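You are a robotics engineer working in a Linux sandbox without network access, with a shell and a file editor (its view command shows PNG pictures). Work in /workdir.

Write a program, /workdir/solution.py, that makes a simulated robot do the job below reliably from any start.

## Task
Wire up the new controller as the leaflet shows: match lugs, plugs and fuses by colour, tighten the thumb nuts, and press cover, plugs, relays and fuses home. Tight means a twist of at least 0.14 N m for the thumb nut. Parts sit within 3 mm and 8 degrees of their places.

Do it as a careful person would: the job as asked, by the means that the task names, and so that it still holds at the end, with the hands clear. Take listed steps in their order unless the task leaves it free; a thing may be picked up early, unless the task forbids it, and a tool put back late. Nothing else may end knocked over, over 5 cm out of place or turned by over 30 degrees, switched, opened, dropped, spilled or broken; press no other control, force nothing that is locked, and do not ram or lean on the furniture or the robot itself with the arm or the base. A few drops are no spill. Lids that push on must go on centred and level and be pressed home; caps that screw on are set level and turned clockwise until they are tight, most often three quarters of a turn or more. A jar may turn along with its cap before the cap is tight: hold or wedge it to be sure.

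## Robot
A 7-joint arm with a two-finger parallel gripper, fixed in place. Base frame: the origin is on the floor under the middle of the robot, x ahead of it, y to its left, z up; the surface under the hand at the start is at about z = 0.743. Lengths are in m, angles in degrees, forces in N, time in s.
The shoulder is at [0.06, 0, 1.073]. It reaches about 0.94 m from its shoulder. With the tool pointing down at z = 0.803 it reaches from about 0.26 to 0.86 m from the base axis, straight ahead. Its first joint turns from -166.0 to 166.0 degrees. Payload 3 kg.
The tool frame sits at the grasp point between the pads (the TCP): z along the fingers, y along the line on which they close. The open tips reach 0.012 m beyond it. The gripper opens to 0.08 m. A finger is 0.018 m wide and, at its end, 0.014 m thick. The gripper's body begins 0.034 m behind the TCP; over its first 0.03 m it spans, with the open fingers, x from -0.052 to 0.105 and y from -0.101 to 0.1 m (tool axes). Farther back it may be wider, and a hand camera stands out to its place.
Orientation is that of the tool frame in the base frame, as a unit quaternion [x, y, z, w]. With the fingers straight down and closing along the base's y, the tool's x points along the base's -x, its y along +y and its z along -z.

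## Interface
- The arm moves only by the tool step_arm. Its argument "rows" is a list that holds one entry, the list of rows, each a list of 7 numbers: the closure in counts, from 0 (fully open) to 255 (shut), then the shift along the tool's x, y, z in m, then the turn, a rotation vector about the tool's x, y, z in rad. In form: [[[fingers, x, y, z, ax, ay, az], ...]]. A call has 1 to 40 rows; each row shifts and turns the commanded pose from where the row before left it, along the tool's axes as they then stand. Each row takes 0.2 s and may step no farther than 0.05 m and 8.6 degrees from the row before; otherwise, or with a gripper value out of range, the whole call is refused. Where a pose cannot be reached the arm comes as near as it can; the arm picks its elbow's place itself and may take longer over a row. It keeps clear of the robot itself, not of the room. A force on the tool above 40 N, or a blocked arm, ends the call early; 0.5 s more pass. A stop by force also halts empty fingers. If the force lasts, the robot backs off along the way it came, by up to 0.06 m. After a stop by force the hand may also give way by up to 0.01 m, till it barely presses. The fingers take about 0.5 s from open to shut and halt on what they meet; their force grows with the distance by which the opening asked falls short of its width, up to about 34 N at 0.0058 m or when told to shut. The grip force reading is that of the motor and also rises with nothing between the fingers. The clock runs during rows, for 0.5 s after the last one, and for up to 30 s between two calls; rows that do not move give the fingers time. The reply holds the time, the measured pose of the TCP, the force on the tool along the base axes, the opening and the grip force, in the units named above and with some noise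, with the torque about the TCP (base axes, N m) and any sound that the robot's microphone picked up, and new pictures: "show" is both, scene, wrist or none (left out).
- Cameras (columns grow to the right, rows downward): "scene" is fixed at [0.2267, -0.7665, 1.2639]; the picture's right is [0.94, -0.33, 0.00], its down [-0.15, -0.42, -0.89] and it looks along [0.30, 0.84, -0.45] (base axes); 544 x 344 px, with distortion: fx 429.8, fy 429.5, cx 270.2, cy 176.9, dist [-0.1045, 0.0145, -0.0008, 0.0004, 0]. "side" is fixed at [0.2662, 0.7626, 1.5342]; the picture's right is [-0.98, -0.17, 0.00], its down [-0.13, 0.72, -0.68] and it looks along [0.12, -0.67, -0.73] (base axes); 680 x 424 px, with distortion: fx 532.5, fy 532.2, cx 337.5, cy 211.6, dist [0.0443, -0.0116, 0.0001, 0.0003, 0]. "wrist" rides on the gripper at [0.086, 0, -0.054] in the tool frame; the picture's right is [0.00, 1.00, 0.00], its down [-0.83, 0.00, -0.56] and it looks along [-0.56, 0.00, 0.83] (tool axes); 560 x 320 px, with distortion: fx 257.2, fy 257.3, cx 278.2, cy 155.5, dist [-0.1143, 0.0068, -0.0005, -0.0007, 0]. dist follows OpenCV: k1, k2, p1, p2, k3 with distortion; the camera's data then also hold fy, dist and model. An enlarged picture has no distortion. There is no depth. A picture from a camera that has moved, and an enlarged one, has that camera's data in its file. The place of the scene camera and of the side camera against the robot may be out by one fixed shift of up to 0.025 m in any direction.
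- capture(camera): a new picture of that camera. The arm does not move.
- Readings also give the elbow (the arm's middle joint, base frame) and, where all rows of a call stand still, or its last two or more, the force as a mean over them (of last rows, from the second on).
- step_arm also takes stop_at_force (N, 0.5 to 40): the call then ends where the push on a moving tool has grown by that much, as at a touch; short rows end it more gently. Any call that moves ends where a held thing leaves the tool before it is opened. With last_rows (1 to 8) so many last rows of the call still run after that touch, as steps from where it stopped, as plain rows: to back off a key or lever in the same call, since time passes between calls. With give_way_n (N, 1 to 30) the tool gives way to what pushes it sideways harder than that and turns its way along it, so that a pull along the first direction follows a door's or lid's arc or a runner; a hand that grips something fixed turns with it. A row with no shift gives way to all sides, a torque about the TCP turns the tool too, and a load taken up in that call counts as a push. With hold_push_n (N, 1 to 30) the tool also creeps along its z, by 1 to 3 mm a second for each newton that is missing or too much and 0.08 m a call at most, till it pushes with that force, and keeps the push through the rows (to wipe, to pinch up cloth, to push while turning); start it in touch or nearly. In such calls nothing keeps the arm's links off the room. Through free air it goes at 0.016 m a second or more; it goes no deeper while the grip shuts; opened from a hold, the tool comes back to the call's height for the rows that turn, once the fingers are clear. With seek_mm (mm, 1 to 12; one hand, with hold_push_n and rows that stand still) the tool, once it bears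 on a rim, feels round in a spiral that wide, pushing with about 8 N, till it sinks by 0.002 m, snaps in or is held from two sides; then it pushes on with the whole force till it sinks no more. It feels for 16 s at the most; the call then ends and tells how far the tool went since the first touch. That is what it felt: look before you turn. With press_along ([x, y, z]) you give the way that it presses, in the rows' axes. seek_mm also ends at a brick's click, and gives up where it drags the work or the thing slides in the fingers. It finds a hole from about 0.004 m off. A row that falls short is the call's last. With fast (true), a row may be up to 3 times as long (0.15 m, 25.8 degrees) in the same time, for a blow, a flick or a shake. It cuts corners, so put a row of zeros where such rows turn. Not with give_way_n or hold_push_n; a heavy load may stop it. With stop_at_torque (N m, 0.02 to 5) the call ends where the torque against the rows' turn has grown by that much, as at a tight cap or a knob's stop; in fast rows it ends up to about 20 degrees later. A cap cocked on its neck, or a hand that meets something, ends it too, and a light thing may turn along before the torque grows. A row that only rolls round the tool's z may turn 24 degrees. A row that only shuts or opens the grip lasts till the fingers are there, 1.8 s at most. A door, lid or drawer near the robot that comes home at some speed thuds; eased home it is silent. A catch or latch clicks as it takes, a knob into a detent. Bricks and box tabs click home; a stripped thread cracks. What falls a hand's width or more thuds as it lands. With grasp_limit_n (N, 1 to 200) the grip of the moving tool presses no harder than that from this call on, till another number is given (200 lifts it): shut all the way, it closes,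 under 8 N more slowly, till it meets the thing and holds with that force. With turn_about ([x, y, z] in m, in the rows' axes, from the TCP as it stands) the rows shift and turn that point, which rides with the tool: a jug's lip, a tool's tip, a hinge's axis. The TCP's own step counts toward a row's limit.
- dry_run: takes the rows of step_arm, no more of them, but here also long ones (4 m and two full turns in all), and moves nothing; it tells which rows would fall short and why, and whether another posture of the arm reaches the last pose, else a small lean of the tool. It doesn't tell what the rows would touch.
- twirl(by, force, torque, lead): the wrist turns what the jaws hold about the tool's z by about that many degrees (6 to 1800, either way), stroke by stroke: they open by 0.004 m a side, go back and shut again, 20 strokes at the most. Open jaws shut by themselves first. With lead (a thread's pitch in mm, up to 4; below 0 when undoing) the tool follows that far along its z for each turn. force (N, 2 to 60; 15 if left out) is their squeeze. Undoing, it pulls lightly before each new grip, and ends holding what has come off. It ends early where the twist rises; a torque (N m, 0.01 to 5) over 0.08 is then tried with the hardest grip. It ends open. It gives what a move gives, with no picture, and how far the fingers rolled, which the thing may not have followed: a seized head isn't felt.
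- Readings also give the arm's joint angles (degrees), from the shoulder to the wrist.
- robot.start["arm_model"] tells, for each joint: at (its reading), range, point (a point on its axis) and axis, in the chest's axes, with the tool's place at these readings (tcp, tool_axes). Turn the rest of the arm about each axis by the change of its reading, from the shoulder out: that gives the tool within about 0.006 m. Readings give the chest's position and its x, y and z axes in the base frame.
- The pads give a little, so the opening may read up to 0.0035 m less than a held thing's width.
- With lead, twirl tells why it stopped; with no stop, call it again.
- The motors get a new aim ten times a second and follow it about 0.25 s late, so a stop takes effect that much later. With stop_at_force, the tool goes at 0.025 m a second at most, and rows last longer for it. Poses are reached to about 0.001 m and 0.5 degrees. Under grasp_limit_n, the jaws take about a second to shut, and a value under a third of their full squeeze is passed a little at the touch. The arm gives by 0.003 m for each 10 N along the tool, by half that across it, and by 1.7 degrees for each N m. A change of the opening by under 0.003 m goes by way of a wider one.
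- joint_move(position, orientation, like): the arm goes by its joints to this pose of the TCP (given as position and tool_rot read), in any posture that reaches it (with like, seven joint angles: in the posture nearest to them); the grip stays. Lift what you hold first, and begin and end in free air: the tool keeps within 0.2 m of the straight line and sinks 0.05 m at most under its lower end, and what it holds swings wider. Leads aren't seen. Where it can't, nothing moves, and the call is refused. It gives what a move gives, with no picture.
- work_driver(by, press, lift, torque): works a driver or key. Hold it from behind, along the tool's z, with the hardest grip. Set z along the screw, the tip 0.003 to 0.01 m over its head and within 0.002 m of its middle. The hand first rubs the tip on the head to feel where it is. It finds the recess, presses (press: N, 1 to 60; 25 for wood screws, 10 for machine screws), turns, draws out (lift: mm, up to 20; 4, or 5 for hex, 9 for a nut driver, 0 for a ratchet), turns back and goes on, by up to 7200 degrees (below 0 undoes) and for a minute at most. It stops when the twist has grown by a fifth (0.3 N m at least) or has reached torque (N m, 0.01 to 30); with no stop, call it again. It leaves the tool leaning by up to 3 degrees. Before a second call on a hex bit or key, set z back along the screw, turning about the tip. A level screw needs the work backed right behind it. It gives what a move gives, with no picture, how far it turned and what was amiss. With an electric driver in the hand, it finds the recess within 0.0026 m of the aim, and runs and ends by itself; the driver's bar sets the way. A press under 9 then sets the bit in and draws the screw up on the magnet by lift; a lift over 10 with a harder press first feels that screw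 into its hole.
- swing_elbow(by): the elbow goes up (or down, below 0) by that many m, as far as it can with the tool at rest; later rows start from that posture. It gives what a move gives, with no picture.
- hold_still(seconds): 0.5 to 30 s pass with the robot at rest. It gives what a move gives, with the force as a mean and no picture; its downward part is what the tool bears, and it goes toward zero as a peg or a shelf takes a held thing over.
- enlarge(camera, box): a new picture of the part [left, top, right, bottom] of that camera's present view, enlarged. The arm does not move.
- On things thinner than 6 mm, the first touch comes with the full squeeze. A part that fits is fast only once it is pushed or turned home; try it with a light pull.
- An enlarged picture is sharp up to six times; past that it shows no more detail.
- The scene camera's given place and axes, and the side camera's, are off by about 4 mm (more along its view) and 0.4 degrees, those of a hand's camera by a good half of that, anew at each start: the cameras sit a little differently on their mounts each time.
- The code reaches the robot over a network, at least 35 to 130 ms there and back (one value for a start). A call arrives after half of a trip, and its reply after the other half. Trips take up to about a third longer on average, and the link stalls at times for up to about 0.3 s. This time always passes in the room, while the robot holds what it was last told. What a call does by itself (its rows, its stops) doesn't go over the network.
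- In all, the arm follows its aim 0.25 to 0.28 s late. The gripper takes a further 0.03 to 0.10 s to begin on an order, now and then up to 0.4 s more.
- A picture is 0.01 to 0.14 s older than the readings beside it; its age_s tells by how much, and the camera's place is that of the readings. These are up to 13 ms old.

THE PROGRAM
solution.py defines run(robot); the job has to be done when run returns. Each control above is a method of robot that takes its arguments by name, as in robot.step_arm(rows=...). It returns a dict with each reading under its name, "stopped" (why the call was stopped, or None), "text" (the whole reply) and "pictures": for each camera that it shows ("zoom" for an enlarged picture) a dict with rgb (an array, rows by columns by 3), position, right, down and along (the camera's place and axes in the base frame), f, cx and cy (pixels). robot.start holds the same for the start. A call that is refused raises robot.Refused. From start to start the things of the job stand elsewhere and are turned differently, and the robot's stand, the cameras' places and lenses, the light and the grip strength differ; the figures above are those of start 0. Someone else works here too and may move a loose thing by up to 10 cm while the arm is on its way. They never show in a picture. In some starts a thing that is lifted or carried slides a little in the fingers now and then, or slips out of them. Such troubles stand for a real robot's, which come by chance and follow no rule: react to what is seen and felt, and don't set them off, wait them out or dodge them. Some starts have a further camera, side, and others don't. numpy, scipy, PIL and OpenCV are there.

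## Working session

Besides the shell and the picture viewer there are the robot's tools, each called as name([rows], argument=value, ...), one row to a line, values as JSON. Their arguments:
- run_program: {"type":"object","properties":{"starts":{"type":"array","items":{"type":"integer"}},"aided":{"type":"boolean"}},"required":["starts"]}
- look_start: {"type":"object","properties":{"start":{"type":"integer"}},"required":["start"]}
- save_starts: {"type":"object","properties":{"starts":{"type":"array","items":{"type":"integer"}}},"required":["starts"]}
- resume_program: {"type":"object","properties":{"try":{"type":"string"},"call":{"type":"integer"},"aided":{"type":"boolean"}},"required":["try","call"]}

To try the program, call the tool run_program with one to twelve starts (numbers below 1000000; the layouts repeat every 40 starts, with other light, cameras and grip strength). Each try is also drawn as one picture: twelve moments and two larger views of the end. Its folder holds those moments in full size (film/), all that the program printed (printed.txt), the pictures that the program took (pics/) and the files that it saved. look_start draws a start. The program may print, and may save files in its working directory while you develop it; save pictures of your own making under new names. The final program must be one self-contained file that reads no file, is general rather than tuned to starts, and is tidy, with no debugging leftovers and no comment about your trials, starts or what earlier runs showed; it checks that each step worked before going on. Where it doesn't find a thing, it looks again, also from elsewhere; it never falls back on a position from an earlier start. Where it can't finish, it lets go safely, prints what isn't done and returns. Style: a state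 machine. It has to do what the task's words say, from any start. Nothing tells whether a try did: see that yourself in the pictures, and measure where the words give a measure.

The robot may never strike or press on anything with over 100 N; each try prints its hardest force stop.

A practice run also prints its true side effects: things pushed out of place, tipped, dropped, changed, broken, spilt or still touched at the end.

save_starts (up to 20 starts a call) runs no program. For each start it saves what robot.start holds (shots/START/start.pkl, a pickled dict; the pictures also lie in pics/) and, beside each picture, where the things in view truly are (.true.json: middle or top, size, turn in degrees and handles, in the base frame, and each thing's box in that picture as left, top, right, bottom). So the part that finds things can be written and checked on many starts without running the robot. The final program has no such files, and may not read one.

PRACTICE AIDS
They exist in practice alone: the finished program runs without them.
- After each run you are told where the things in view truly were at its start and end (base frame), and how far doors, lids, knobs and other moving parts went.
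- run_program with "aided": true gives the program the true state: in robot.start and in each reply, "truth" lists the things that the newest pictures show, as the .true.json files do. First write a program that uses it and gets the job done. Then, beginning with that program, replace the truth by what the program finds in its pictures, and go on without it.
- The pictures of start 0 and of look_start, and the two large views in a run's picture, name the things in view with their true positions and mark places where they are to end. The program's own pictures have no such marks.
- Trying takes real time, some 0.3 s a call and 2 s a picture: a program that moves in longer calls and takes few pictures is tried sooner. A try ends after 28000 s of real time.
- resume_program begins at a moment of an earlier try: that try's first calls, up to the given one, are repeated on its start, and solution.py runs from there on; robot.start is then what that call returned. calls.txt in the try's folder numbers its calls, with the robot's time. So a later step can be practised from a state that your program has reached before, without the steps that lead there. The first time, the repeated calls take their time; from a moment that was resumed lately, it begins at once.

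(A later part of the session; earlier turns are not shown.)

```bash
cd /workdir && cat src/50_kinds.py
```

```text
# --------------------------------------------------------------------------- the parts and how each goes in

def best_fit(fits):
    return max(fits, key=lambda found: found[1])


def upright(pose):
    """The pose of a part that looks the same from below, with its upper side up."""
    return pose if pose[2, 2] >= 0 else pose @ turn(X, 180)


class Part:
    """A loose part, what is known of it, and its seat."""

    faces = []
    tumbles = False
    symmetries = [np.eye(4)]
    lookalikes = [np.eye(4)]
    tumbled_lookalikes = []
    stances = []
    most_roll = 0.0
    most_lean = 12.0
    slack = (3, 3, 0.7, 4, 4, 8)
    field = 100.0
    survey_lean = -3.0
    carrying_height = 75.0
    way_in = (0, 0, 14)

    LEAST_QUALITY = 0.5

    def __init__(self, name, colour, seat, relies_on=()):
        self.name, self.colour, self.seat, self.relies_on = name, colour, seat, relies_on
        self.done = self.was_put_in = False
        self.last_seen = self.lost_at = self.coil = None
        self.failed_grips = []
        self.setbacks = self.times_moved = self.times_in_the_way = 0

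    def middle(self, pose):
        return apply(pose, (self.shape.corners.min(axis=0) + self.shape.corners.max(axis=0)) / 2)

    # ---- finding it

    def likely_spots(self):
        return ([] if self.last_seen is None else [self.last_seen[:2]]) + self.haunts

    def identify(self, arm, terrain, rough, wide):
        """The part's pose from closer looks at a sighting, or None if it is something else, and the views taken."""
        if not self.tumbles:
            if not arm.is_at(wide.hand):
                arm.travel(wide.hand)
            view = arm.look(rough[:3, 3], 1.3 * self.field)
            pose, quality = best_fit(fit(self.shape, rough @ twin, [view], self.slack, FAR_REACHES) for twin in self.lookalikes)
            if quality < 0.3 or (quality > 0.68 and not self.setbacks) or not self.tumbled_lookalikes:
                return pose if quality > self.LEAST_QUALITY else None, [view]
        views = []
        for view in self.views_from_around(arm, terrain, apply(rough, self.blob.corners.mean(axis=0))):
            views.append(view)
            pose, quality = self.any_pose_in(views, rough) if len(views) > 1 else (None, 0.4)
            if quality < 0.38:
                break
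        return pose if len(views) > 1 and quality > self.LEAST_QUALITY else None, views

    def views_from_around(self, arm, terrain, point):
        for roll in (-60, 50, 160):
            with contextlib.suppress(Setback):
                hands = [arm.outlook(point, arm.bearing(point) + roll, lean, 155) for lean in (-5, 8, 20)]
                arm.travel(next((hand for hand in hands if terrain.in_sight(point, (hand @ CAMERA)[:3, 3])), hands[-1]))
                yield arm.look(point, 150)

    def any_pose_in(self, views, rough):
        """The pose and its quality from views from several sides, however the part may lie."""
        centre = shift(self.blob.corners.mean(axis=0))
        poses = scattered([rough @ centre], 3000, (3, 3, 5, 120, 120, 120)) @ inverse(centre)
        outline, score = climb(self, views, poses, (2.5, 2.5, 2.5, 10, 10, 10), 4.0, 6)
        if score < 0.3:
            return outline, 0.0

        def merit(pose):
            sunk = TABLE - apply(pose, self.shape.corners)[:, 2].min()
            return 1.5 * lettering_score(self.faces, pose, views) - (sunk > 2.5)

        twins = sorted((outline @ twin for twin in self.tumbled_lookalikes), key=merit)[-12:]
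        return max((fit(self.shape, twin, views, (2, 2, 2, 5, 5, 5)) for twin in twins), key=lambda f: f[1] + merit(f[0]))

    def lies_under(self, other, pose, wide):
        return False

    # ---- moving it

    def stopovers(self, planner, pose, aside):
        """Goals on the free bench, the cheaper the more easily the part can go on to its seat from there."""
        goals = []
        for spot in planner.terrain.free_spots((120, 190), 2, 38, 3):
            for stance, yaw in itertools.product(self.stances, range(0, 360, 30)):
                place = shift(spot) @ turn(Z, yaw) @ stance
                onward = planner.to_seat(planner.grips(place))
                goals.append(Goal(planner.DETOUR + (0.4 * onward[0].cost if onward else 20), place, None, False))
        return goals

    def depth_below_top(self, grip):
        """How far below the part's highest point the fingertips get."""
        return max(0.0, apply(grip.hand @ grip.held, self.shape.corners)[:, 2].max() - grip.hand[2, 3] + 15)

    def pose_in_hand(self, arm, held):
        """Where the part now sits between the fingers; it may have slid."""
        pads, expected = arm.pose @ shift(0, 0, 6), arm.pose @ held
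        view = arm.look(self.middle(expected), self.field)
        ways = grid(range(-8, 9), range(-8, 9), range(-18, 19, 3))
        slid = likeliest(self.shape, [pads @ twist([x, 0, z, 0, pitch, 0]) @ inverse(pads) @ expected for x, z, pitch in ways], view)
        (pose, quality), (other, other_quality) = (fit(self.shape, guess, [view], (1, 0.3, 1, 1.5, 3, 1), pivot=pads)
                                                   for guess in (expected, slid))
        return inverse(arm.pose) @ (other if other_quality > max(quality + 0.08, self.LEAST_QUALITY) else pose)

    # ---- putting it in

    def entry(self, pose):
        """The pose just before the part goes in."""
        return shift(self.way_in) @ pose

    def still_to_go(self, pose):
        return float((pose - self.seat)[:3, 3] @ unit(self.way_in))

    def is_engaged(self, pose):
        """Whether the part is some way into its seat."""
        aside = norm(np.cross((pose - self.seat)[:3, 3], unit(self.way_in)))
        return aside < 2.5 and self.still_to_go(pose) < norm(self.way_in) - 1

    def install(self, arm, held):
        """Presses the part into its seat until it snaps."""
        arm.settle(self.entry(self.seat) @ inverse(held))
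        snapped = any(arm.seek(-unit(self.way_in), force) for force in (25, 30))
        if not snapped and self.still_to_go(arm.pose @ held) > 2.5:
            raise Setback("it does not go in")
        arm.let_go(6)

    def look_at_seat(self, arm, yaw=0):
        """The part's pose if it is seen at its seat, else None, and the view."""
        point = self.middle(self.seat)
        arm.travel(arm.outlook(point, yaw, -10, 150))
        view = arm.look(point, self.field)
        poses = [shift(short * unit(self.way_in)) @ self.seat for short in np.arange(-2, 12, 0.5)]
        pose, quality = fit(self.shape, likeliest(self.shape, poses, view), [view],
                            (*(0.3 + np.abs(unit(self.way_in))), 1, 1, 1), (1.0, 0.7, 0.5, 0.45))
        return pose if quality > 0.45 else None, view

    def is_home(self, pose):
        return self.still_to_go(pose) < 2.2 and gap(pose, self.seat)[1] < 5


class Wired(Part):
    """A part on one of the controller's wires."""

    def likely_spots(self):
        return ([] if self.last_seen is None else [(0.6 * self.last_seen + 0.4 * OUTLET)[:2]]) + self.haunts

    def identify(self, arm, terrain, rough, wide):
        pose, views = super().identify(arm, terrain, rough, wide)
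        return None if pose is None or pose[0, 3] < -12 else upright(pose), views

    def stopovers(self, planner, pose, aside):
        """Goals a little way towards the seat or, for a part that is in the way, at its place in the fan of wires."""
        here = pose[:3, 3]
        onward = (100, self.seat[1, 3], here[2]) - here
        near = OUTLET + apply(turn(Z, self.fan_angle), 190 * X) if aside else here + unit(onward) * min(norm(onward), 70)
        to_seat = wrap(180 - heading(pose[:3, 0])) if self.coil is None else self.coil
        wanted = to_seat + aside * wrap(self.fan_angle - 180)
        goals = []
        for spot in planner.terrain.free_spots(near, 4, 26, 6):
            if norm(spot - OUTLET) < max(205, norm(here - OUTLET)):
                for stance, most in itertools.product(self.stances, (0, 45, 90, 150, 220)):
                    turned = np.clip(wanted, -most, most)
                    goals.append(Goal(planner.DETOUR + 0.03 * norm(spot - near) + 0.02 * abs(wanted - turned),
                                      shift(spot) @ turn(Z, heading(pose[:3, 0]) + turned) @ stance, turned, False))
        return goals


class Lug(Wired):
    shape, blob, thickness = LUG, Shape([box(26, 10, 10)], spacing=3), 11.0
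    rests = [shift(0, 0, 5.5)]
    stances = rests + [shift(0, 0, 7.5) @ turn(X, roll) for roll in (-80, 80)]
    lookalikes = [np.eye(4), turn(Z, 180)]
    tumbled_lookalikes = [turn(Z, yaw) @ turn(X, roll) for yaw in (0, 180) for roll in range(0, 180, 30)]
    haunts = [(150, 150), (260, 130)]
    holds = [Hold((24, 11.2, 8), -Y, (-10, 0, 10), [(-8.8, 0, 5.2)]),
             Hold((24, 11.2, 8), Y, (-10, 0, 10), [(-8.8, 0, 5.2)], cost=1.5),
             *both_ways((24, 11.2, 8), Y, range(-40, 41, 20), [(x, 0, 4) for x in (-12, 0, 12)], final=False),
             *both_ways((24, 8, 10.8), Z, (0, 180), [(0, 0, 0)], cost=3, final=False),
             *both_ways(((21, 33), 15.2, 3.5), Y, [0], [(27, 0, 4.5)], cost=2, final=False)]
    field = 125.0
    carrying_height = 46.0
    way_in = (-0.5, 0, 12)

    def __init__(self, colour):
        self.stud = shift(0, STUDS[colour], RING_SEAT + 0.9)
        self.fan_angle = 95 - 0.4 * STUDS[colour]
        self.wire = np.empty((0, 3))
        super().__init__(f"{colour} lug", colour, self.on_stud())

    def on_stud(self, yaw=0.0, rise=0.0, roll=0.0):
        return lifted(self.stud, rise) @ turn(Z, 180 + yaw) @ turn(X, roll) @ shift(-RING)

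    def identify(self, arm, terrain, rough, wide):
        pose, views = super().identify(arm, terrain, rough, wide)
        if pose is not None:
            self.wire, coil = follow_wire(wide, self.colour, pose)
            self.coil = coil if abs(coil) < 400 and self.times_moved < 3 else None
        return pose, views

    def lies_under(self, other, pose, wide):
        """Whether another lug, or its wire, lies across this one."""
        if not isinstance(other, Lug) or other.stud[1, 3] < self.stud[1, 3]:
            return False
        line = np.vstack([apply(pose, np.linspace(RING, -13 * X, 10)), self.wire])
        line = np.linspace(line[:-1], line[1:], 4, endpoint=False)
        covered = wide.sample(wide.project(line), colour_map(wide, other.colour)) > 0.6
        return (covered & (np.linalg.norm(line - OUTLET, axis=2) > 80) & (line[..., 0] > 50)).sum() >= 3

    def is_engaged(self, pose):
        return False

    def install(self, arm, held):
        """Lowers the ring over the stud."""
        self.coil, self.wire = None, np.empty((0, 3))
        arm.settle(self.entry(self.seat) @ inverse(held))
        for _ in range(2):
            arm.seek(-Z, 5)
            if apply(arm.pose @ held, RING)[2] < RING_SEAT + 5:
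                return arm.let_go(8)
        raise Setback("the ring does not go over the stud")

    def view_of_stud(self, arm, yaw):
        point = apply(self.stud, (20, 0, 4))
        arm.travel(arm.outlook(point, yaw, 12, 160), height=70)
        return arm.look(point, 145)

    def look_at_seat(self, arm, yaw=0):
        view = self.view_of_stud(arm, yaw)
        return self.pose_near_stud(view), view

    def pose_near_stud(self, view):
        """The lug's pose if the view shows it loosely on its stud or beside that."""
        guesses = [likeliest(LUG, [self.on_stud(*way) for way in grid(range(-50, 51), range(0, 11, 2), [roll])], view)
                   for roll in range(-45, 46, 15)]
        found = best_fit(fit(LUG, guess, [view], (1, 1, 1.5, 8, 8, 3), pivot=self.stud) for guess in guesses)
        if found[1] < 0.6:
            shifts = np.array([shift(step) for step in grid(range(-20, 31), range(-22, 23), [0])])
            guesses = [likeliest(LUG, shifts @ self.on_stud(yaw, 2), view) for yaw in range(-40, 41, 5)]
            found = best_fit([found, *(fit(LUG, guess, [view], (2, 2, 1, 8, 8, 4)) for guess in guesses)])
        return found[0] if found[1] > 0.45 else None

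    def is_home(self, pose):
        ring = apply(pose, RING)
        return norm((ring - self.stud[:3, 3])[:2]) < 2.8 and ring[2] < STUD_TOP + 1

    def turned(self, arm):
        """By how much the lug is turned under its nut, or None if it is not seen there."""
        screens = [(NUT, lifted(self.stud, 1))]
        for yaw in (0, 70):
            view = self.view_of_stud(arm, yaw)
            guess = likeliest(SHANK, [self.on_stud(angle) for angle in range(-45, 46)], view, screens)
            pose, quality = fit(SHANK, guess, [view], (0.7, 0.7, 0.3, 1, 1, 2), (1.4, 1.0, 0.7, 0.5, 0.45), self.stud, screens)
            if quality > 0.45 and self.is_home(pose):
                return heading(-pose[:3, 0])
        return None

    def straighten(self, arm, turned):
        """Takes the end of the sleeve loosely between the fingers and pushes it sideways into line."""
        side, y = np.sign(turned), self.stud[1, 3]
        hand = hand_pose((42, y + 37 * np.tan(np.radians(turned)), 28), 0)
        arm.travel(lifted(hand, 14), height=70, opening=19)
        arm.touch(hand, 6)
        for _ in range(4):
            beyond = side * (arm.pose[1, 3] - y) + arm.width / 2 - 6.5
            if beyond < 0.8 or arm.touch(shift(0, -side * (beyond + 0.5), 0) @ arm.aim, 22):
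                break
        arm.move(shift(0, 2 * side, 0) @ arm.pose, shift(0, 2 * side, 30) @ arm.pose, step=10)


class Plug(Wired):
    shape, thickness = PLUG, 20.0
    blob = Shape([Solid(np.vstack([box(22, 20, 12).corners, box((9, 21), 15, 8).corners]))], spacing=4)
    rests = stances = [shift(0, 0, 6.4)]
    lookalikes = tumbled_lookalikes = [np.eye(4), shift(10, 0, 0) @ turn(Z, 180)]
    haunts = [(160, -200)]
    holds = [Hold((20, 20, 11), -Y, (-15, 0, 15), [(-1, 0, 4.5)]),
             Hold((20, 20, 11), Y, (-15, 0, 15), [(-1, 0, 4.5)], cost=1.5),
             *both_ways((20, 20, 11), Y, range(-40, 41, 20), [(x, 0, 4) for x in (-10, 0, 10)], final=False)]
    most_lean = 17.0
    way_in = (13, 0, 0)

    def __init__(self, colour):
        super().__init__(f"{colour} plug", colour, shift(68.7, PLUG_SOCKETS[colour], 15.4) @ turn(Z, 180))
        self.fan_angle = -183 - 0.5 * PLUG_SOCKETS[colour]
        self.survey_lean = 26.0 if colour == "white" else 10.0


class Nut(Part):
    shape, blob, thickness = NUT, Shape([Solid(np.vstack([circle(10.5, z, 12) for z in (6, 19.7)]))], spacing=5), 21.0
    rests = stances = [np.eye(4)]
    symmetries = [turn(Z, angle) for angle in range(0, 360, 15)]
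    tumbled_lookalikes = [np.eye(4), shift(0, 0, 25.7) @ turn(X, 180)]
    haunts = [(-30, 200), (-30, -50)]
    holds = [Hold((14, 20.6, (6, 19.7)), Y, [0], [(0, 0, 21.2)]),
             Hold((14, 20.6, (6, 19.7)), Y, range(0, 360, 15), [(0, 0, 13)], final=False)]
    slack = (3, 3, 1, 0.5, 0.5, 0.01)
    field = 80.0
    way_in = (0, 0, 10)

    SNUG, TIGHT = 0.1, 0.22
    CLEAR, LIGHT_HOLD = 27.5, 18.5

    def __init__(self, lug, relies_on):
        super().__init__(f"thumb nut on the {lug.colour} stud", "black", lifted(lug.stud, 0.9), relies_on)
        self.lug = lug
        self.is_tight = False

    def hand(self, yaw):
        """Where the hand turns the nut, with the fingertips above the towers."""
        return hand_pose((*self.seat[:2, 3], 45.2 if abs(self.seat[1, 3]) > 80 else 43.8), yaw)

    def install(self, arm, held):
        """Screws the nut down, and straightens the lug under it."""
        self.is_tight = False
        if not self.is_engaged(arm.pose @ held):
            hand = self.seat @ inverse(held)
            arm.settle(self.entry(hand))
            arm.touch(lifted(hand, 3), 6)
            arm.roll_to(arm.bearing(self.seat[:3, 3]) - 100, hold_push_n=4)
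        self.run_down(arm)
        for _ in range(4):
            self.tighten(arm)
            turned = self.lug.turned(arm)
            if turned is None:
                raise Setback("the lug is not seen lying flat under it")
            if abs(turned) < 4.5:
                self.is_tight = True
                return
            self.lug.straighten(arm, turned)
            arm.travel(lifted(self.hand(0), 12), height=58, opening=self.CLEAR)
        raise Setback("the lug under it stays askew")

    def run_down(self, arm):
        """Spins the nut in long, light strokes until it is snug."""
        ahead = arm.bearing(self.seat[:3, 3])
        arm.stay(opening=self.CLEAR)
        arm.settle(self.hand(arm.attitude(arm.pose)[1]))
        for _ in range(12):
            if arm.roll_to(ahead + 185):
                arm.settle(self.hand(arm.attitude(arm.pose)[1]))
            arm.stay(opening=self.LIGHT_HOLD)
            if arm.width < self.LIGHT_HOLD + 0.6:
                raise Setback("the fingers do not find it on the stud")
            snug = arm.roll_to(ahead - 100, stop_at_torque=self.SNUG)
            arm.stay(opening=self.CLEAR)
            if snug:
                return

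    def tighten(self, arm):
        """Turns slowly with the hardest grip, until the twist is reached twice running."""
        for _ in range(6):
            arm.roll_to(arm.bearing(self.seat[:3, 3]) + 60)
            arm.settle(self.hand(arm.attitude(arm.pose)[1]))
            arm.stay(opening=0)
            tight = all("torque" in str(arm.follow(arm.aim @ turn(Z, by), sweep=3, stop_at_torque=self.TIGHT))
                        for by in (120, 15))
            arm.stay(opening=self.CLEAR)
            if tight:
                return arm.move(lifted(arm.aim, 20), step=10)
        raise Setback("it does not get tight")

    def is_home(self, pose):
        return self.is_tight and super().is_home(pose)


class Cover(Part):
    shape, blob, thickness = COVER, Shape([box(242, 44, (-3, 0))], spacing=8), 44.0
    rests = [shift(0, 0, 24)]
    symmetries = [np.eye(4), turn(Z, 180)]
    haunts = [(210, 360)]
    holds = [Hold(((x - 15, x + 15), 44, (-17, 0)), Y, (-20, -10, 0, 10, 20), [(x, 0, -3)], cost=abs(x) / 10) for x in (-25, 0, 25)]
    most_lean = 22.0
    slack = (4, 4, 1, 1, 1, 3)
    field = 330.0
    carrying_height = 95.0
    way_in = (0, 0, 12)

    def __init__(self):
        super().__init__("cover", "yellow", shift(0, 0, 45.6) @ turn(Z, 90))


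class Relay(Part):
    shape, faces, blob, thickness = RELAY, RELAY_FACES, Shape([box(29, 29, 28.5)], spacing=6), 29.0
    tumbles = True
    rests = [shift(0, 0, z) for z in (14.5, 25, 30)]
    stances = [shift(0, 0, 24.8)] + [shift(0, 0, z) @ turn(axis, angle) for axis, z in ((X, 14.1), (Y, 15.2)) for angle in (-90, 90)]
    tumbled_lookalikes = [turn(v, 1) for v in Rotation.create_group("O").as_rotvec(degrees=True)]
    haunts = [(0, 290)]
    holds = [hold for axis in (X, Y) for hold in both_ways((30.4, 28.2, 28), axis, range(0, 360, 5), [(0, 0, 2)])]
    most_roll, most_lean = 8.0, 53.0

    def __init__(self, number):
        super().__init__(f"relay {number + 1}", "black", shift(RELAY_SOCKETS[number]) @ shift(0, 0, 14.8))


class Fuse(Part):
    shape, faces, blob, thickness = FUSE, FUSE_FACES, Shape([box(29, 8, 22)], spacing=4), 13.0
    tumbles = True
    rests = [shift(0, 0, 27), shift(0, 0, 4.5) @ turn(X, 90), shift(0, 0, 14) @ turn(X, 45), shift(0, 0, 14) @ turn(Y, 90)]
    stances = [shift(0, 0, 4.2) @ turn(X, 90)]
    symmetries = [np.eye(4), turn(Z, 180)]
    tumbled_lookalikes = [np.eye(4), turn(X, 180)]
    haunts = [(0, 190)]
    holds = [*both_ways((29, 8, 22), X, range(0, 360, 5), [(0, 0, 1), (0, 0, 6)]),
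             *both_ways((29, 8.4, 22), Y, range(0, 360, 10), [(0, 0, 5)]),
             *both_ways((24, 2.5, (-23, 11)), Z, range(0, 360, 15), [(0, 0, -6)], cost=2, final=False)]
    most_roll, most_lean = 8.0, 53.0

    def __init__(self, colour):
        super().__init__(f"{colour} fuse", colour, shift(FUSE_HOLDERS[colour]) @ shift(0, 0, 11.5) @ turn(Z, 90))
```

```bash
cd /workdir && cat src/60_job.py; cat dev/tracer.py dev/resume.py dev/build.py
```

```text
# --------------------------------------------------------------------------- the job

BENCH_TILES = [(x, y) for x in (-30, 130, 280) for y in (-260, -30, 200, 430)]


class Job:
    """The state machine. Each state is a method that does one step and gives the next state."""

    MOST_SETBACKS = 10
    MOST_MOVES = 5

    def __init__(self, robot):
        self.arm = Arm(robot)
        self.terrain = Terrain()
        self.board_guesses = rough_board_poses(self.arm)
        lugs = [Lug(colour) for colour in STUDS]
        nuts = [Nut(lug, lugs[::-1] if lug is lugs[0] else [lug]) for lug in lugs]
        self.pressed_in = ([Cover()] + [Plug(colour) for colour in PLUG_SOCKETS]
                           + [Relay(n) for n in range(len(RELAY_SOCKETS))] + [Fuse(colour) for colour in FUSE_HOLDERS])
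        self.parts = lugs + nuts + self.pressed_in
        self.part = self.pose = self.wide = self.grip = self.goal = self.held = self.failed_state = None
        self.candidates, self.views, self.awkward_spots = iter(()), [], []
        self.aside, self.tries_in_hand = False, 0

    # ---- states

    def find_board(self):
        for rough, share in self.board_guesses:
            if share > 0.6 and locate_board(self.arm, rough):
                return self.next_part
        print("The board is nowhere to be seen.")
        return self.finish

    def next_part(self):
        """Takes the first part in the leaflet's order that is not in its seat."""
        part = next((part for part in self.parts if not part.done), None)
        if part is None:
            return self.final_check
        if part.setbacks > self.MOST_SETBACKS:
            return self.finish
        self.turn_to(part)
        return self.check if part.was_put_in else self.review

    def review(self):
        """Makes sure that the parts which this one covers are still in place."""
        part = self.part
        if not self.all_home(part.relies_on):
            return self.next_part
        self.turn_to(part)
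        return self.search

    def search(self):
        """Looks closely at each thing that may be the part, until one is."""
        for rough, self.wide in self.candidates:
            self.pose, self.views = self.part.identify(self.arm, self.terrain, rough, self.wide)
            if self.pose is not None:
                self.part.last_seen = self.pose[:3, 3]
                self.terrain.survey([self.wide, *self.views], self.part.shape, self.pose)
                on_top = [other for other in self.movable_parts() if self.part.lies_under(other, self.pose, self.wide)]
                return self.set_aside(on_top[-1]) if on_top else self.plan
        raise Setback("it is nowhere to be seen")

    def plan(self):
        part = self.part
        route = Planner(self.arm, self.terrain, part).best_route(self.pose, self.aside)
        if route and (route.goal.is_seat or part.times_moved < self.MOST_MOVES + part.setbacks):
            _, self.grip, self.goal = route
            return self.approach
        self.awkward_spots.append(self.pose[:3, 3])
        neighbour = None if self.aside else self.neighbour()
        if neighbour is None:
            raise Setback("there is no room to grip it")
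        return self.set_aside(neighbour)

    def approach(self):
        """Brings the open fingers over the part and looks at it once more."""
        arm, part = self.arm, self.part
        if not isinstance(part, Nut):
            arm.unwind(self.pose[:3, 3])
        arm.travel(lifted(self.grip.hand, 50), opening=self.grip.opening)
        view = arm.look(part.middle(self.pose), part.field)
        pose, quality = fit(part.shape, self.pose, [view], (1.5, 1.5, 1, 2, 2, 3), FAR_REACHES)
        if quality < 0.45:
            raise Setback("it is no longer where it was seen")
        self.views.append(view)
        pose, _ = fit(part.shape, pose, self.views, part.slack, (1.4, 0.9, 0.6, 0.45))
        (distance, angle), moved, self.pose = gap(pose, self.pose), (pose - self.pose)[:3, 3], pose
        if (distance > 3 or angle > 6) and len(self.views) < 5:
            return self.plan
        self.grip = self.grip._replace(hand=shift(moved) @ self.grip.hand)
        return self.pick_up

    def pick_up(self):
        arm, part, grip = self.arm, self.part, self.grip
        part.failed_grips.append(grip.hand)
        if not any(self.reach_down(grip.hand @ shift(0, nudge, 0)) for nudge in (0, 1.6, -1.6)):
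            self.awkward_spots.append(self.pose[:3, 3])
            raise Setback("the fingers meet something beside it")
        arm.stay(opening=0)
        self.held, self.tries_in_hand = inverse(arm.pose) @ grip.hand @ grip.held, 0
        self.held[1, 3] = grip.held[1, 3]
        self.check_width()
        if self.goal.is_seat and part.is_engaged(self.pose):
            return self.put_in
        arm.move(lifted(arm.aim, 10), lifted(arm.aim, 30), step=12)
        return self.carry

    def carry(self):
        arm, part, goal = self.arm, self.part, self.goal
        self.check_width()
        over = lifted(part.entry(goal.pose), 8 + part.way_in[0]) if goal.is_seat else lifted(goal.pose, 22)
        arm.travel(over @ inverse(self.held), height=max(part.carrying_height, 75 * self.aside), step=20)
        self.check_width()
        self.held = part.pose_in_hand(arm, self.held)
        return self.put_in if goal.is_seat else self.set_down

    def put_in(self):
        self.part.was_put_in = True
        self.part.last_seen = self.part.lost_at = self.part.seat[:3, 3]
        self.part.install(self.arm, self.held)
        self.held = None
        return self.check

    def set_down(self):
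        hand = placed(self.arm.aim, self.arm.pose[:3, 3] + (self.goal.pose - self.arm.pose @ self.held)[:3, 3])
        level = self.goal.pose @ inverse(self.held)
        hand = level if self.terrain.intrusion(self.terrain.fixed, level[None], self.arm.width) < 3 else hand
        self.arm.settle(lifted(hand, 14))
        self.arm.touch(lifted(hand, -1), 4)
        self.held, self.part.last_seen = None, self.goal.pose[:3, 3]
        self.part.times_moved += 1
        self.arm.let_go(8)
        return self.next_part

    def check(self):
        """Looks whether the part sits in its seat. If it is only near that, it is taken again from there."""
        part = self.part
        part.was_put_in = False
        if self.looks_home():
            part.done = True
            return self.next_part
        if self.pose is None:
            raise Setback("it is not seen at its seat")
        print(f"{part.name}: it is not home yet")
        part.setbacks += 1
        part.last_seen, part.was_put_in = self.pose[:3, 3], part.is_engaged(self.pose)
        self.terrain.survey(self.views, part.shape, self.pose)
        return self.plan if part.setbacks <= self.MOST_SETBACKS else self.finish

    def recover(self):
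        """After a setback: tries the seat once more, then puts the part back, then lets go of it where it is."""
        arm, part = self.arm, self.part
        if part is None:
            return self.find_board
        part.setbacks += 1
        if self.failed_state == self.recover:
            return self.next_part
        if self.held is not None:
            self.tries_in_hand += 1
            if self.holds_part() and self.failed_state == self.put_in:
                if self.tries_in_hand > 1:
                    self.goal, part.was_put_in = Goal(0.0, self.grip.hand @ self.grip.held, None, False), part.is_engaged(self.pose)
                arm.move(shift(part.way_in) @ arm.pose, step=5)
                return self.carry
            part.last_seen = part.lost_at = arm.pose[:3, 3]
            part.was_put_in = part.was_put_in or norm((arm.pose - part.seat)[:2, 3]) < 30
            self.held = None
        self.let_go_safely()
        return self.next_part

    def final_check(self):
        return self.finish if self.all_home(self.pressed_in[::-1]) else self.next_part

    def finish(self):
        with contextlib.suppress(Setback, self.arm.robot.Refused):
            if self.part:
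                self.let_go_safely()
                self.arm.travel(hand_pose((80, 0, 220), 0))
        left = [part.name for part in self.parts if not part.done]
        print("Not done: " + ", ".join(left) + "." if left else "The controller is wired up.")
        return None

    # ---- helpers

    def turn_to(self, part, aside=False):
        """Makes this the part that the states work on. `aside`: it is only to be moved out of the way."""
        self.part, self.aside, self.candidates = part, aside, self.look_around(part)
        installed = [other for other in self.parts if other.done and other is not part]
        self.terrain.furnish(installed, part.lost_at)
        self.arm.scenery = [(BOARD, np.eye(4)), (TRAY, np.eye(4))] + [(p.shape, p.seat) for p in installed if not isinstance(p, Lug)]

    def set_aside(self, other):
        print(f"{self.part.name}: the {other.name} is in the way")
        other.times_in_the_way += 1
        self.turn_to(other, aside=True)
        return self.search

    def movable_parts(self):
        return [other for other in self.parts
                if other is not self.part and other.stances and not other.done and other.times_in_the_way < 2]

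    def neighbour(self):
        """Another loose part that lies close enough to this one to hinder the fingers, or None."""
        for other in self.movable_parts():
            for pose, score in sightings(other, self.wide, self.terrain):
                apart = self.part.shape.depth(apply(inverse(self.pose), [other.middle(pose)]))[0]
                if score > 0.5 and 3 < apart < 35:
                    other.last_seen = pose[:3, 3]
                    return other
        return None

    def look_around(self, part):
        """Rough poses of things that may be the part, each with its view: first where it is likeliest, then everywhere."""
        def appeal(sighting):
            spot, score = sighting[0][:3, 3], sighting[1]
            if self.aside and part.last_seen is not None:
                return score - norm(spot - part.last_seen) / 200
            return score - 0.2 * sum(norm((spot - awkward)[:2]) < 12 for awkward in self.awkward_spots[-2:])

        likely = part.likely_spots()
        for spots, yaw, lean in ((likely, 0, part.survey_lean), (likely, 70, 10), (BENCH_TILES, 0, part.survey_lean)):
            for spot in spots:
                point = np.array([*spot, 5.0])
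                try:
                    self.arm.travel(self.arm.outlook(point, yaw, lean, 320))
                except Setback:
                    continue
                view = self.arm.look(point, 420, exact=False)
                found = [sighting for sighting in sightings(part, view, self.terrain)[:4] if sighting[1] > 0.42]
                for pose, _ in sorted(found, key=appeal, reverse=True):
                    yield pose, view

    def looks_home(self):
        """Whether the part is seen in its seat, from one side or from another."""
        sights = []
        for yaw in (0, 70):
            pose, view = self.part.look_at_seat(self.arm, yaw)
            if pose is not None and self.part.is_home(pose):
                return True
            sights.append((pose, view))
        self.pose = next((pose for pose, _ in sights if pose is not None), None)
        self.wide, self.views = view, [view for _, view in sights]
        return False

    def all_home(self, parts):
        """Looks at installed parts again. One that has left its seat is to be done anew."""
        for part in parts:
            self.turn_to(part)
            if not self.looks_home():
                part.done, part.was_put_in = False, True
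                part.setbacks += 1
                return False
        return True

    def reach_down(self, hand):
        """Lowers the open fingers around the part. Tells whether they got there."""
        arm = self.arm
        clear = self.part.depth_below_top(self.grip) + 4
        if arm.pose[2, 3] < hand[2, 3] + clear:
            arm.move(at_least(arm.aim, hand[2, 3] + clear), step=8)
        arm.settle(lifted(hand, clear), step=12)
        if not arm.touch(hand, 7):
            return True
        short = arm.pose[2, 3] - hand[2, 3]
        arm.move(lifted(arm.aim, 0.6))
        return short < 3

    def holds_part(self):
        return self.arm.opening == 0 and -3.6 < self.arm.width - self.grip.width < 1.6

    def check_width(self):
        if not self.holds_part():
            raise Setback("the fingers do not hold it as planned")

    def let_go_safely(self):
        """Lowers whatever is between the fingers until it bears on something, opens them and draws back."""
        arm = self.arm
        if arm.opening == 0 and arm.width > 2:
            room = -self.terrain.intrusion(self.terrain.ground, arm.pose[None], arm.width)[0]
            arm.touch(lifted(arm.pose, 1 - room), 4, step=5)
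        arm.let_go(8 if arm.opening < 20 else 0)


def run(robot):
    job = Job(robot)
    state = job.find_board
    while state:
        try:
            state = state()
        except (Setback, robot.Refused) as trouble:
            print(f"{job.part.name if job.part else 'board'}: {trouble}")
            job.failed_state, state = state, job.recover
import pickle,time,sys as _sys
np.set_printoptions(suppress=True,precision=2,linewidth=170)
LOG=open('log.pkl','wb'); NCALL=[0]; T0=time.time(); NV=[0]
_OUT=_sys.stdout; _sys.stdout=open('trace.txt','w',buffering=1)
class Counted:
    def __init__(s,r): s._r=r; s.start=r.start; s.Refused=r.Refused
    def __getattr__(s,n):
        f=getattr(s._r,n)
        def g(**kw):
            NCALL[0]+=1; s.kw={k:v for k,v in kw.items() if k!='rows'}; s.name=n
            return f(**kw)
        return g
_init=Arm.__init__
def _i(self,robot):
    r=Counted(robot)
    if RESUME: r.start={**RESUME['start'],**{k:v for k,v in robot.start.items() if k not in ('pictures','arm_model')}}; NCALL[0]=RESUME['n']; r.start['pictures']['wrist']['rgb']=np.zeros(RESUME['shape'],np.uint8)
    _init(self,r)
    st={k:v for k,v in r.start.items() if k!='pictures'}; st['pictures']={'wrist':{k:v for k,v in r.start['pictures']['wrist'].items() if k!='rgb'}}
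    pickle.dump(dict(kind='start',n=0,start=st,shape=r.start['pictures']['wrist']['rgb'].shape),LOG)
RESUME=None
Arm.__init__=_i
def _where():
    f=_sys._getframe(2); o=[]
    while f and len(o)<2:
        if f.f_code.co_name not in ('follow','move','stay','run','<module>','_run_code','_run_module_as_main','_l','g'): o.append(f.f_code.co_name)
        f=f.f_back
    return '<'.join(o)
_take=Arm.take_reply
STD=('clock','position','tool_rot','wrist_force','torque','width','finger_force','joint angles','elbow','chest ','joints allow','stops so far')
def _t(self,reply,aim=None):
    r=_take(self,reply,aim); lean,yaw=self.attitude(self.pose)
    ex=[l for l in reply['text'].split('\n') if not l.startswith(STD)]
    print(f"  #{NCALL[0]} t{reply['clock']:.0f} {_where()} p{np.round(self.pose[:3,3],1)} y{yaw:.0f} l{norm(lean):.0f} d{np.round((self.pose-self.aim)[:3,3],1)} F{np.round(self.force,1)} w{self.width:.1f}/{reply['finger_force']:.0f}",' | '.join(ex))
    pickle.dump(dict(kind='move',n=NCALL[0],reply={k:v for k,v in reply.items() if k!='pictures'},pose=self.pose,aim=self.aim,kw=self.robot.kw,opening=self.opening,mount=dict(self.mount.__dict__)),LOG); LOG.flush()
    return r
Arm.take_reply=_t
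_look=Arm.look
def _l(self,point,field,exact=True):
    v=_look(self,point,field,exact)
    print(f'  #{NCALL[0]} view {NV[0]} {_where()} at {np.round(point)}'); v.number=NV[0]; NV[0]+=1
    pickle.dump(dict(kind='view',n=NCALL[0],number=v.number,where=_where(),point=np.array(point),pose=self.pose,width=self.width,given=v.given,f=v.f,centre=v.centre,mount=dict(self.mount.__dict__),png=cv2.imencode('.jpg',v.rgb[:,:,::-1].astype(np.uint8),[cv2.IMWRITE_JPEG_QUALITY,98,cv2.IMWRITE_JPEG_SAMPLING_FACTOR,cv2.IMWRITE_JPEG_SAMPLING_FACTOR_444])[1].tobytes()),LOG); LOG.flush()
    return v
Arm.look=_l
_fit=fit
def fit(shape,guess,views,*a,**k):
    p,q=_fit(shape,guess,views,*a,**k)
    if shape is not BOARD and not QUIET: print(f'   fit {_sys._getframe(1).f_code.co_name} q{q:.2f} at{np.round(p[:3,3],1)} moved{np.round(np.r_[(p-guess)[:3,3],untwist(p@inverse(guess))[3:]],1)}')
    return p,q
QUIET=False
def _wrapstate(n):
    f=getattr(Job,n)
    def g(self):
        if n not in ('next_part','carry'): print(f'== {n} {self.part.name if self.part else ""} (after call {NCALL[0]}, cpu {time.process_time():.0f})')
        pickle.dump(dict(kind='state',n=NCALL[0],state=n,todo=[p.name for p in self.to_do],done=list(DONE),part=self.part and self.part.name,held=self.held,partpose=self.pose,goal=self.goal,grip=self.grip and self.grip.__dict__,offsets=self.arm.camera_offsets),LOG)
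        return f(self)
    g.__name__=n; setattr(Job,n,g)
for n in ('next_part','search','plan','pick_up','carry','put_in','set_down','check','recover','final_check','finish','nudge','mend'):
    if hasattr(Job,n): _wrapstate(n)
_ji0=Job.__init__
def _j0(self,robot):
    _ji0(self,robot)
    if RESUME:
        self.arm.mount.__dict__.update(RESUME['mount']); self.arm.camera_offsets=RESUME['offsets']; self.arm.opening=RESUME['opening']
        self.arm.base_aim=inverse(self.arm.mount.to_work)@RESUME['aim']
        self.to_do=[p for p in self.parts if p.name in RESUME['todo']]
        for p in self.parts:
            if p.name in RESUME['done']: self.terrain.install(p.shape,p.seat); DONE.append(p.name)
        self.find_board=self.next_part
        if RESUME['state'] in ('carry','put_in','check','set_down','recover'):
            self.part=self.to_do[0]; self.held=RESUME['held']; self.goal=RESUME['goal']; self.find_board=getattr(self,RESUME['state'])
            if RESUME['grip']: self.grip=Grip.__new__(Grip); self.grip.__dict__.update(RESUME['grip'])
Job.__init__=_j0
DONE=[]
_ti=Terrain.install
def _tin(self,shape,pose):
    _ti(self,shape,pose); j=_sys._getframe(1).f_locals.get('self')
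    if getattr(j,'part',None): DONE.append(j.part.name)
Terrain.install=_tin
"""resume.py rundir 'part name' : writes ex/_resume.py for the moment at which that part was first looked for; prints the call"""
from lib import *
import base64
d=sys.argv[1]; d=rundir(d) if d.isdigit() else '/workdir/runs/'+d
L=readlog(d)
if sys.argv[2].isdigit():
    n=int(sys.argv[2]); st=dict([e for e in L if e['kind']=='state' and e['n']<=n][-1],n=n); k=len([e for e in L if e['n']<=n]); L.insert(k,st)
else: k=[i for i,e in enumerate(L) if e['kind']=='state' and e['state']=='search' and sys.argv[2] in e['part']][0]
mv=[e for e in L[:k] if e['kind']=='move'][-1]; mo=[e for e in L if 'mount' in e][-1]['mount']
R=dict(held=L[k]['held'],state=L[k]['state'],goal=L[k]['goal'],grip=L[k]['grip'],start=L[0]['start'],shape=L[0]['shape'],n=L[k]['n'],todo=L[k]['todo'],done=L[k]['done'],offsets=L[k]['offsets'][-12:],mount=mo,opening=mv['opening'],aim=mo['to_work']@inverse(mv['mount']['to_work'])@mv['aim'])
open('/workdir/ex/_resume.py','w').write(f"import base64\nRESUME=pickle.loads(base64.b64decode({base64.b64encode(pickle.dumps(R))!r}))\n")
print('call',L[k]['n'],R['todo'][:3])
"""build.py [extra ...]: solution.py = src/* (+ dev/trace.py and extras when given)"""
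import glob,sys
parts=[open(f).read().strip('\n') for f in sorted(glob.glob('/workdir/src/*.py'))]
if len(sys.argv)>1:
    parts+=[open('/workdir/dev/tracer.py').read()]+[open(f).read() for f in sys.argv[1:] if f!='trace']
open('/workdir/solution.py','w').write('\n\n\n'.join(parts)+'\n')
```

```bash
cd /workdir/dev && cat replan.py lib.py t_tum4.py tum.py sum.sh tr.sh ed.py seq.py; nproc; free -g
```

```text
"""replan.py run start:call ... : redo survey + plan at the plan state at/before that call"""
from lib import *
def allparts():
    lugs=[Lug(c) for c in STUDS]
    return {p.name:p for p in lugs+[Nut(l,[l]) for l in lugs]+[Cover()]+[Plug(c) for c in PLUG_SOCKETS]+[Relay(0),Relay(1)]+[Fuse(c) for c in FUSE_HOLDERS]}
class FakeRobot: pass
def fakearm(L,V):
    r=FakeRobot(); r.start=dict(L[0]['start']); r.start['pictures']['wrist']['rgb']=np.zeros(L[0]['shape'],np.uint8)
    a=Arm(r); a.mount=V[0].mount; return a
def scenery(done=()): return [(BOARD,np.eye(4)),(TRAY,np.eye(4))]+[(p.shape,p.seat) for p in done if not isinstance(p,Lug)]
def terrain_pic(T,c,half=90,size=300):
    i,j=T.cells(c); h=np.maximum(T.loose,T.fixed); h=np.pad(h,half)[j:j+2*half,i:i+2*half]
    return cv2.resize(cv2.applyColorMap(np.clip((h+3)*7,0,255).astype(np.uint8),cv2.COLORMAP_TURBO),(size,size),interpolation=0).transpose(1,0,2)[::-1,::-1].copy()
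def top_pic(v,c,half=90,size=300,z=3):
    P=Plan((c[0],c[1],z),half,2*half/size)
    return (v.sample(v.project(P.points))*v.shows(P.points)[...,None])[:size,:size,::-1].astype(np.uint8).transpose(1,0,2)[::-1,::-1].copy()
def mark(im,c,g,half=90):
    s=im.shape[0]/(2*half)
    for side in (-1,1):
        q=apply(g.hand,rectangle(17.6,sorted((side*g.opening/2,side*(g.opening/2+13.5))),12.2))
        cv2.polylines(im,[np.int32((half-(q[:,1::-1]-c[1::-1]))*s)],True,(255,255,255),1)
def describe(arm,r):
    if not r: return None
    g=r.grip; h=r.goal.pose@inverse(g.held); f=lambda h:f"y{arm.attitude(h)[1]:.0f} l{lean_of(h)*(1 if h[2,0]>=0 else -1):.0f} m{arm.margin(h):.0f}"
    return f"cost {r.cost:.1f} w{g.width:.0f}/{g.opening:.0f} {f(g.hand)} -> {'seat' if r.goal.is_seat else np.round(r.goal.pose[:3,3])} {f(h)}"
if __name__=='__main__':
  ims=[];lab=[]
  for a in sys.argv[2:]:
    s,n=map(int,a.split(':')); d=f'/workdir/runs/{int(sys.argv[1]):03d}_start{s}'; L=readlog(d); V=logviews(d)
    st=[e for e in L if e['kind']=='state' and e['state']=='plan' and e['n']<=n][-1]; P=allparts(); part=P[st['part']]; pose=st['partpose']
    W=[v for v in V if v.e['n']<=st['n']]; wide=[v for v in W if v.e['where'].startswith('look_around')][-1]; close=[W[-1]]
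    if 'views' in st: wide=V[st['wide']]; close=[V[k] for k in st['views']]; part.coil=st['coil']
    T=Terrain(); T.furnish([P[k] for k in st['done']],None)
    T.survey([wide,*close],part.shape,pose); arm=fakearm(L,V); pl=Planner(arm,T,part); r=pl.best_route(pose,st.get('aside',False))
    print(a,part.name,np.round(untwist(pose)),len(pl.grips(pose)),describe(arm,r))
    c=pose[:3,3]; t=terrain_pic(T,c,70,200); p=top_pic(wide,c,70,200)
    if r: mark(t,c,r[1],70); mark(p,c,r[1],70)
    ims.append(np.hstack([p,t])); lab.append(a)
  sheet(ims,3,labels=lab)
import glob,json,sys,os
for f in sorted(glob.glob('/workdir/src/*.py')):
    exec(compile(open(f).read(),f,'exec'))
def load(f,mount,screens=()):
    j=json.load(open(f[:-3]+'json')); j['rgb']=cv2.imread(f)[:,:,::-1]
    v=View(j,mount,screens); v.name=f; return v
def draw(view,items,sc=2,rot=True,screens=()):
    im=cv2.resize(np.clip(view.rgb[:,:,::-1],0,255).astype(np.uint8),None,fx=sc,fy=sc,interpolation=cv2.INTER_CUBIC)
    for k,(shape,pose) in enumerate(items):
        i=shape.visible(view,pose,screens)
        for p in view.project(apply(pose,shape.points[i])):
            q=(p+0.5)*sc-0.5
            cv2.circle(im,(int(q[0]*16),int(q[1]*16)),14,[(0,255,0),(255,255,0),(255,0,255)][k%3],-1,cv2.LINE_AA,4)
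    return im[::-1,::-1].copy() if rot else im
def sheet(ims,cols,out='/tmp/m.png',labels=None):
    h=max(i.shape[0] for i in ims);w=max(i.shape[1] for i in ims)
    M=np.zeros(((len(ims)+cols-1)//cols*h,cols*w,3),np.uint8)
    for k,i in enumerate(ims):
        if i.ndim==2: i=cv2.cvtColor(i,cv2.COLOR_GRAY2BGR)
        i=np.ascontiguousarray(i)
        if labels:
            cv2.putText(i,str(labels[k]),(2,13),0,0.45,(0,0,0),3);cv2.putText(i,str(labels[k]),(2,13),0,0.45,(0,255,255),1)
        M[k//cols*h:k//cols*h+i.shape[0],k%cols*w:k%cols*w+i.shape[1]]=i
    cv2.imwrite(out,M)
import pickle
np.set_printoptions(suppress=True,precision=2,linewidth=170)
def rundir(n): return sorted(glob.glob(f'/workdir/runs/{int(n):03d}_*'))[0]
def readlog(d):
    if not isinstance(d,str) or d.isdigit(): d=rundir(d)
    L=[]
    with open(d+'/log.pkl','rb') as f:
        while True:
            try: L.append(pickle.load(f))
            except Exception: break
    return L
def logviews(d,last=True):
    L=readlog(d); m=Mount(); m.__dict__.update([e for e in L if 'mount' in e][-1]['mount']); out=[]
    for e in L:
        if e['kind']=='view':
            G=e['given']
            v=View(dict(rgb=cv2.imdecode(np.frombuffer(e['png'],np.uint8),1)[:,:,::-1],f=e['f'],cx=e['centre'][0],cy=e['centre'][1],position=G[:3,3]/1000,right=G[:3,0],along=G[:3,2]),m,fingers_at(m.to_work@inverse(e['mount']['to_work'])@e['pose'],e['width']))
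            v.e=e; out.append(v)
    return out
def bgr(v,sc=1,rot=True):
    im=v.rgb[:,:,::-1].astype(np.uint8)
    if sc!=1: im=cv2.resize(im,None,fx=sc,fy=sc,interpolation=cv2.INTER_AREA if sc<1 else cv2.INTER_CUBIC)
    return im[::-1,::-1].copy() if rot else im.copy()
def crop(v,items,point,mm=(70,45),width=480,screens=()):
    sc=width/(mm[0]*v.pixels_per_mm(point)); im=draw(v,items,sc,rot=False,screens=screens)
    return cv2.getRectSubPix(im,(width,int(width*mm[1]/mm[0])),tuple(map(float,v.project(np.array(point,float))*sc)))[::-1,::-1].copy()
from tum import *
import time
ims=[];lab=[]
for k,(s,name,rough,wide,vs) in enumerate(tumblers('')):
    if k in (4,8,13,16,20,22,24,27,28,31,33,35,36,39): continue
    P=allparts(); part=P[name]; t=time.time(); done=list(P.values())[:14 if 'relay' in name else 16+('orange' in name)]
    for v in vs: v.screens+=scenery()
    q2=part.any_pose_in(vs[:2],rough)[1]; pose,q=part.any_pose_in(vs,rough); o=''
    if q>0.5:
        L=readlog(f'/tmp/tum_20_{s}'); arm=fakearm(L,vs); T=Terrain(); T.furnish(done,None); T.survey([wide,*vs],part.shape,pose)
        far=(T.x>80)&(np.hypot(T.x-pose[0,3],T.y-pose[1,3])>45); T.loose[far]=T.ground[far]; T.seen[far]=True
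        r=Planner(arm,T,part).best_route(pose,False); o=describe(arm,r)
        c=pose[:3,3]; tp=terrain_pic(T,c,60,150); p=top_pic(wide,c,60,150)
        if r: mark(tp,c,r[1],60); mark(p,c,r[1],60)
        if pose[2,2]<0.9: ims.append(np.hstack([p,tp])); lab.append(k)
    print(k,s,name[:5],f'{q2:.2f} {q:.2f}',o,round(time.time()-t))
sheet(ims,4,labels=lab)
sheet([cv2.imread('/tmp/m1.png'),cv2.imread('/tmp/m.png')],1)
from replan import *
STARTS=[0,3,4,9,16,18,19,22,29,30]
def tumblers(kind,starts=STARTS,run=20):
    out=[]
    for s in starts:
        d=f'/workdir/runs/{run:03d}_start{s}'
        cache=f'/tmp/tum_{run}_{s}.pkl'
        if not os.path.exists(cache):
            L=readlog(d); T=[e for e in L if e['kind']=='tumbler']; need={k for e in T for k in e['views']+[e['wide']]}
            keep=[L[0]]+[e for e in L if e['kind']=='tumbler' or (e['kind']=='view' and e['number'] in need)]+[[e for e in L if e['kind']=='move'][-1]]
            os.makedirs(f'/tmp/tum_{run}_{s}',exist_ok=True)
            with open(f'/tmp/tum_{run}_{s}/log.pkl','wb') as f:
                for e in keep: pickle.dump(e,f)
            open(cache,'w').close()
        d=f'/tmp/tum_{run}_{s}'; L=readlog(d); V={v.e['number']:v for v in logviews(d)}
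        for e in L:
            if e['kind']=='tumbler' and kind in e['part']: out.append((s,e['part'],e['rough'],V[e['wide']],[V[k] for k in e['views']]))
    return out
if __name__=='__main__':
    ims=[];lab=[]
    for k,(s,name,rough,wide,vs) in enumerate(tumblers(sys.argv[1])):
        for v in vs: ims.append(crop(v,[],rough[:3,3],(66,60),165)); lab.append(f'{k} s{s}')
    sheet(ims,9,labels=lab)
#!/bin/bash
# sum.sh run : setbacks of each start
for d in $(ls -dv /workdir/runs/$(printf %03d $((10#$1)))_start*); do echo "--- $(basename $d)"; awk '/^  #/{n=$1} !/^  #|^   fit|^== |^TUMB|^ /{print n, substr($0,1,110)}' $d/trace.txt | sed 's/thumb nut on the/nut/'; tail -3 $d/printed.txt | cut -c1-200; done
#!/bin/bash
# tr.sh run : shortened trace
d=$(ls -d /workdir/runs/$(printf %03d $((10#$1)))_start${2:-*} | head -1)
sed 's/(the readings are from after the stop)//; s/; the commanded pose.*//; s/mean force: [^|]*|\?//; s/the force on the tool changed by as much as was asked/force/; s/it sank and bears again, or is held from two sides/sank/; s/the tool went since the first touch/went/; s/stopped in row/stop/; s/  */ /g; s/\[ /[/g' $d/trace.txt
def edit(name, *pairs):
    p=f'/workdir/src/{name}.py' if name[0].isdigit() else name; s=open(p).read()
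    for a,b in zip(pairs[::2],pairs[1::2]):
        assert s.count(a)==1,(name,a,s.count(a))
        s=s.replace(a,b)
    open(p,'w').write(s)
"""seq.py run pattern scale cols start:from:to ... : views whose origin matches"""
from lib import *
import re
ims=[];lab=[]
for a in sys.argv[5:]:
    s,n0,n1=map(int,a.split(':')[:3]); mx=int((a.split(':')+[99])[3])
    for v in [v for v in logviews(f'/workdir/runs/{int(sys.argv[1]):03d}_start{s}') if n0<=v.e['n']<=n1 and re.match(sys.argv[2],v.e['where'])][:mx]:
        ims.append(bgr(v,float(sys.argv[3]))); lab.append(f"{s} #{v.e['n']} {v.e['where'].split('<')[0]}")
sheet(ims,int(sys.argv[4]),labels=lab)
2
               total        used        free      shared  buff/cache   available
Mem:               3           0           3           0           0           3
Swap:              0           0           0
```

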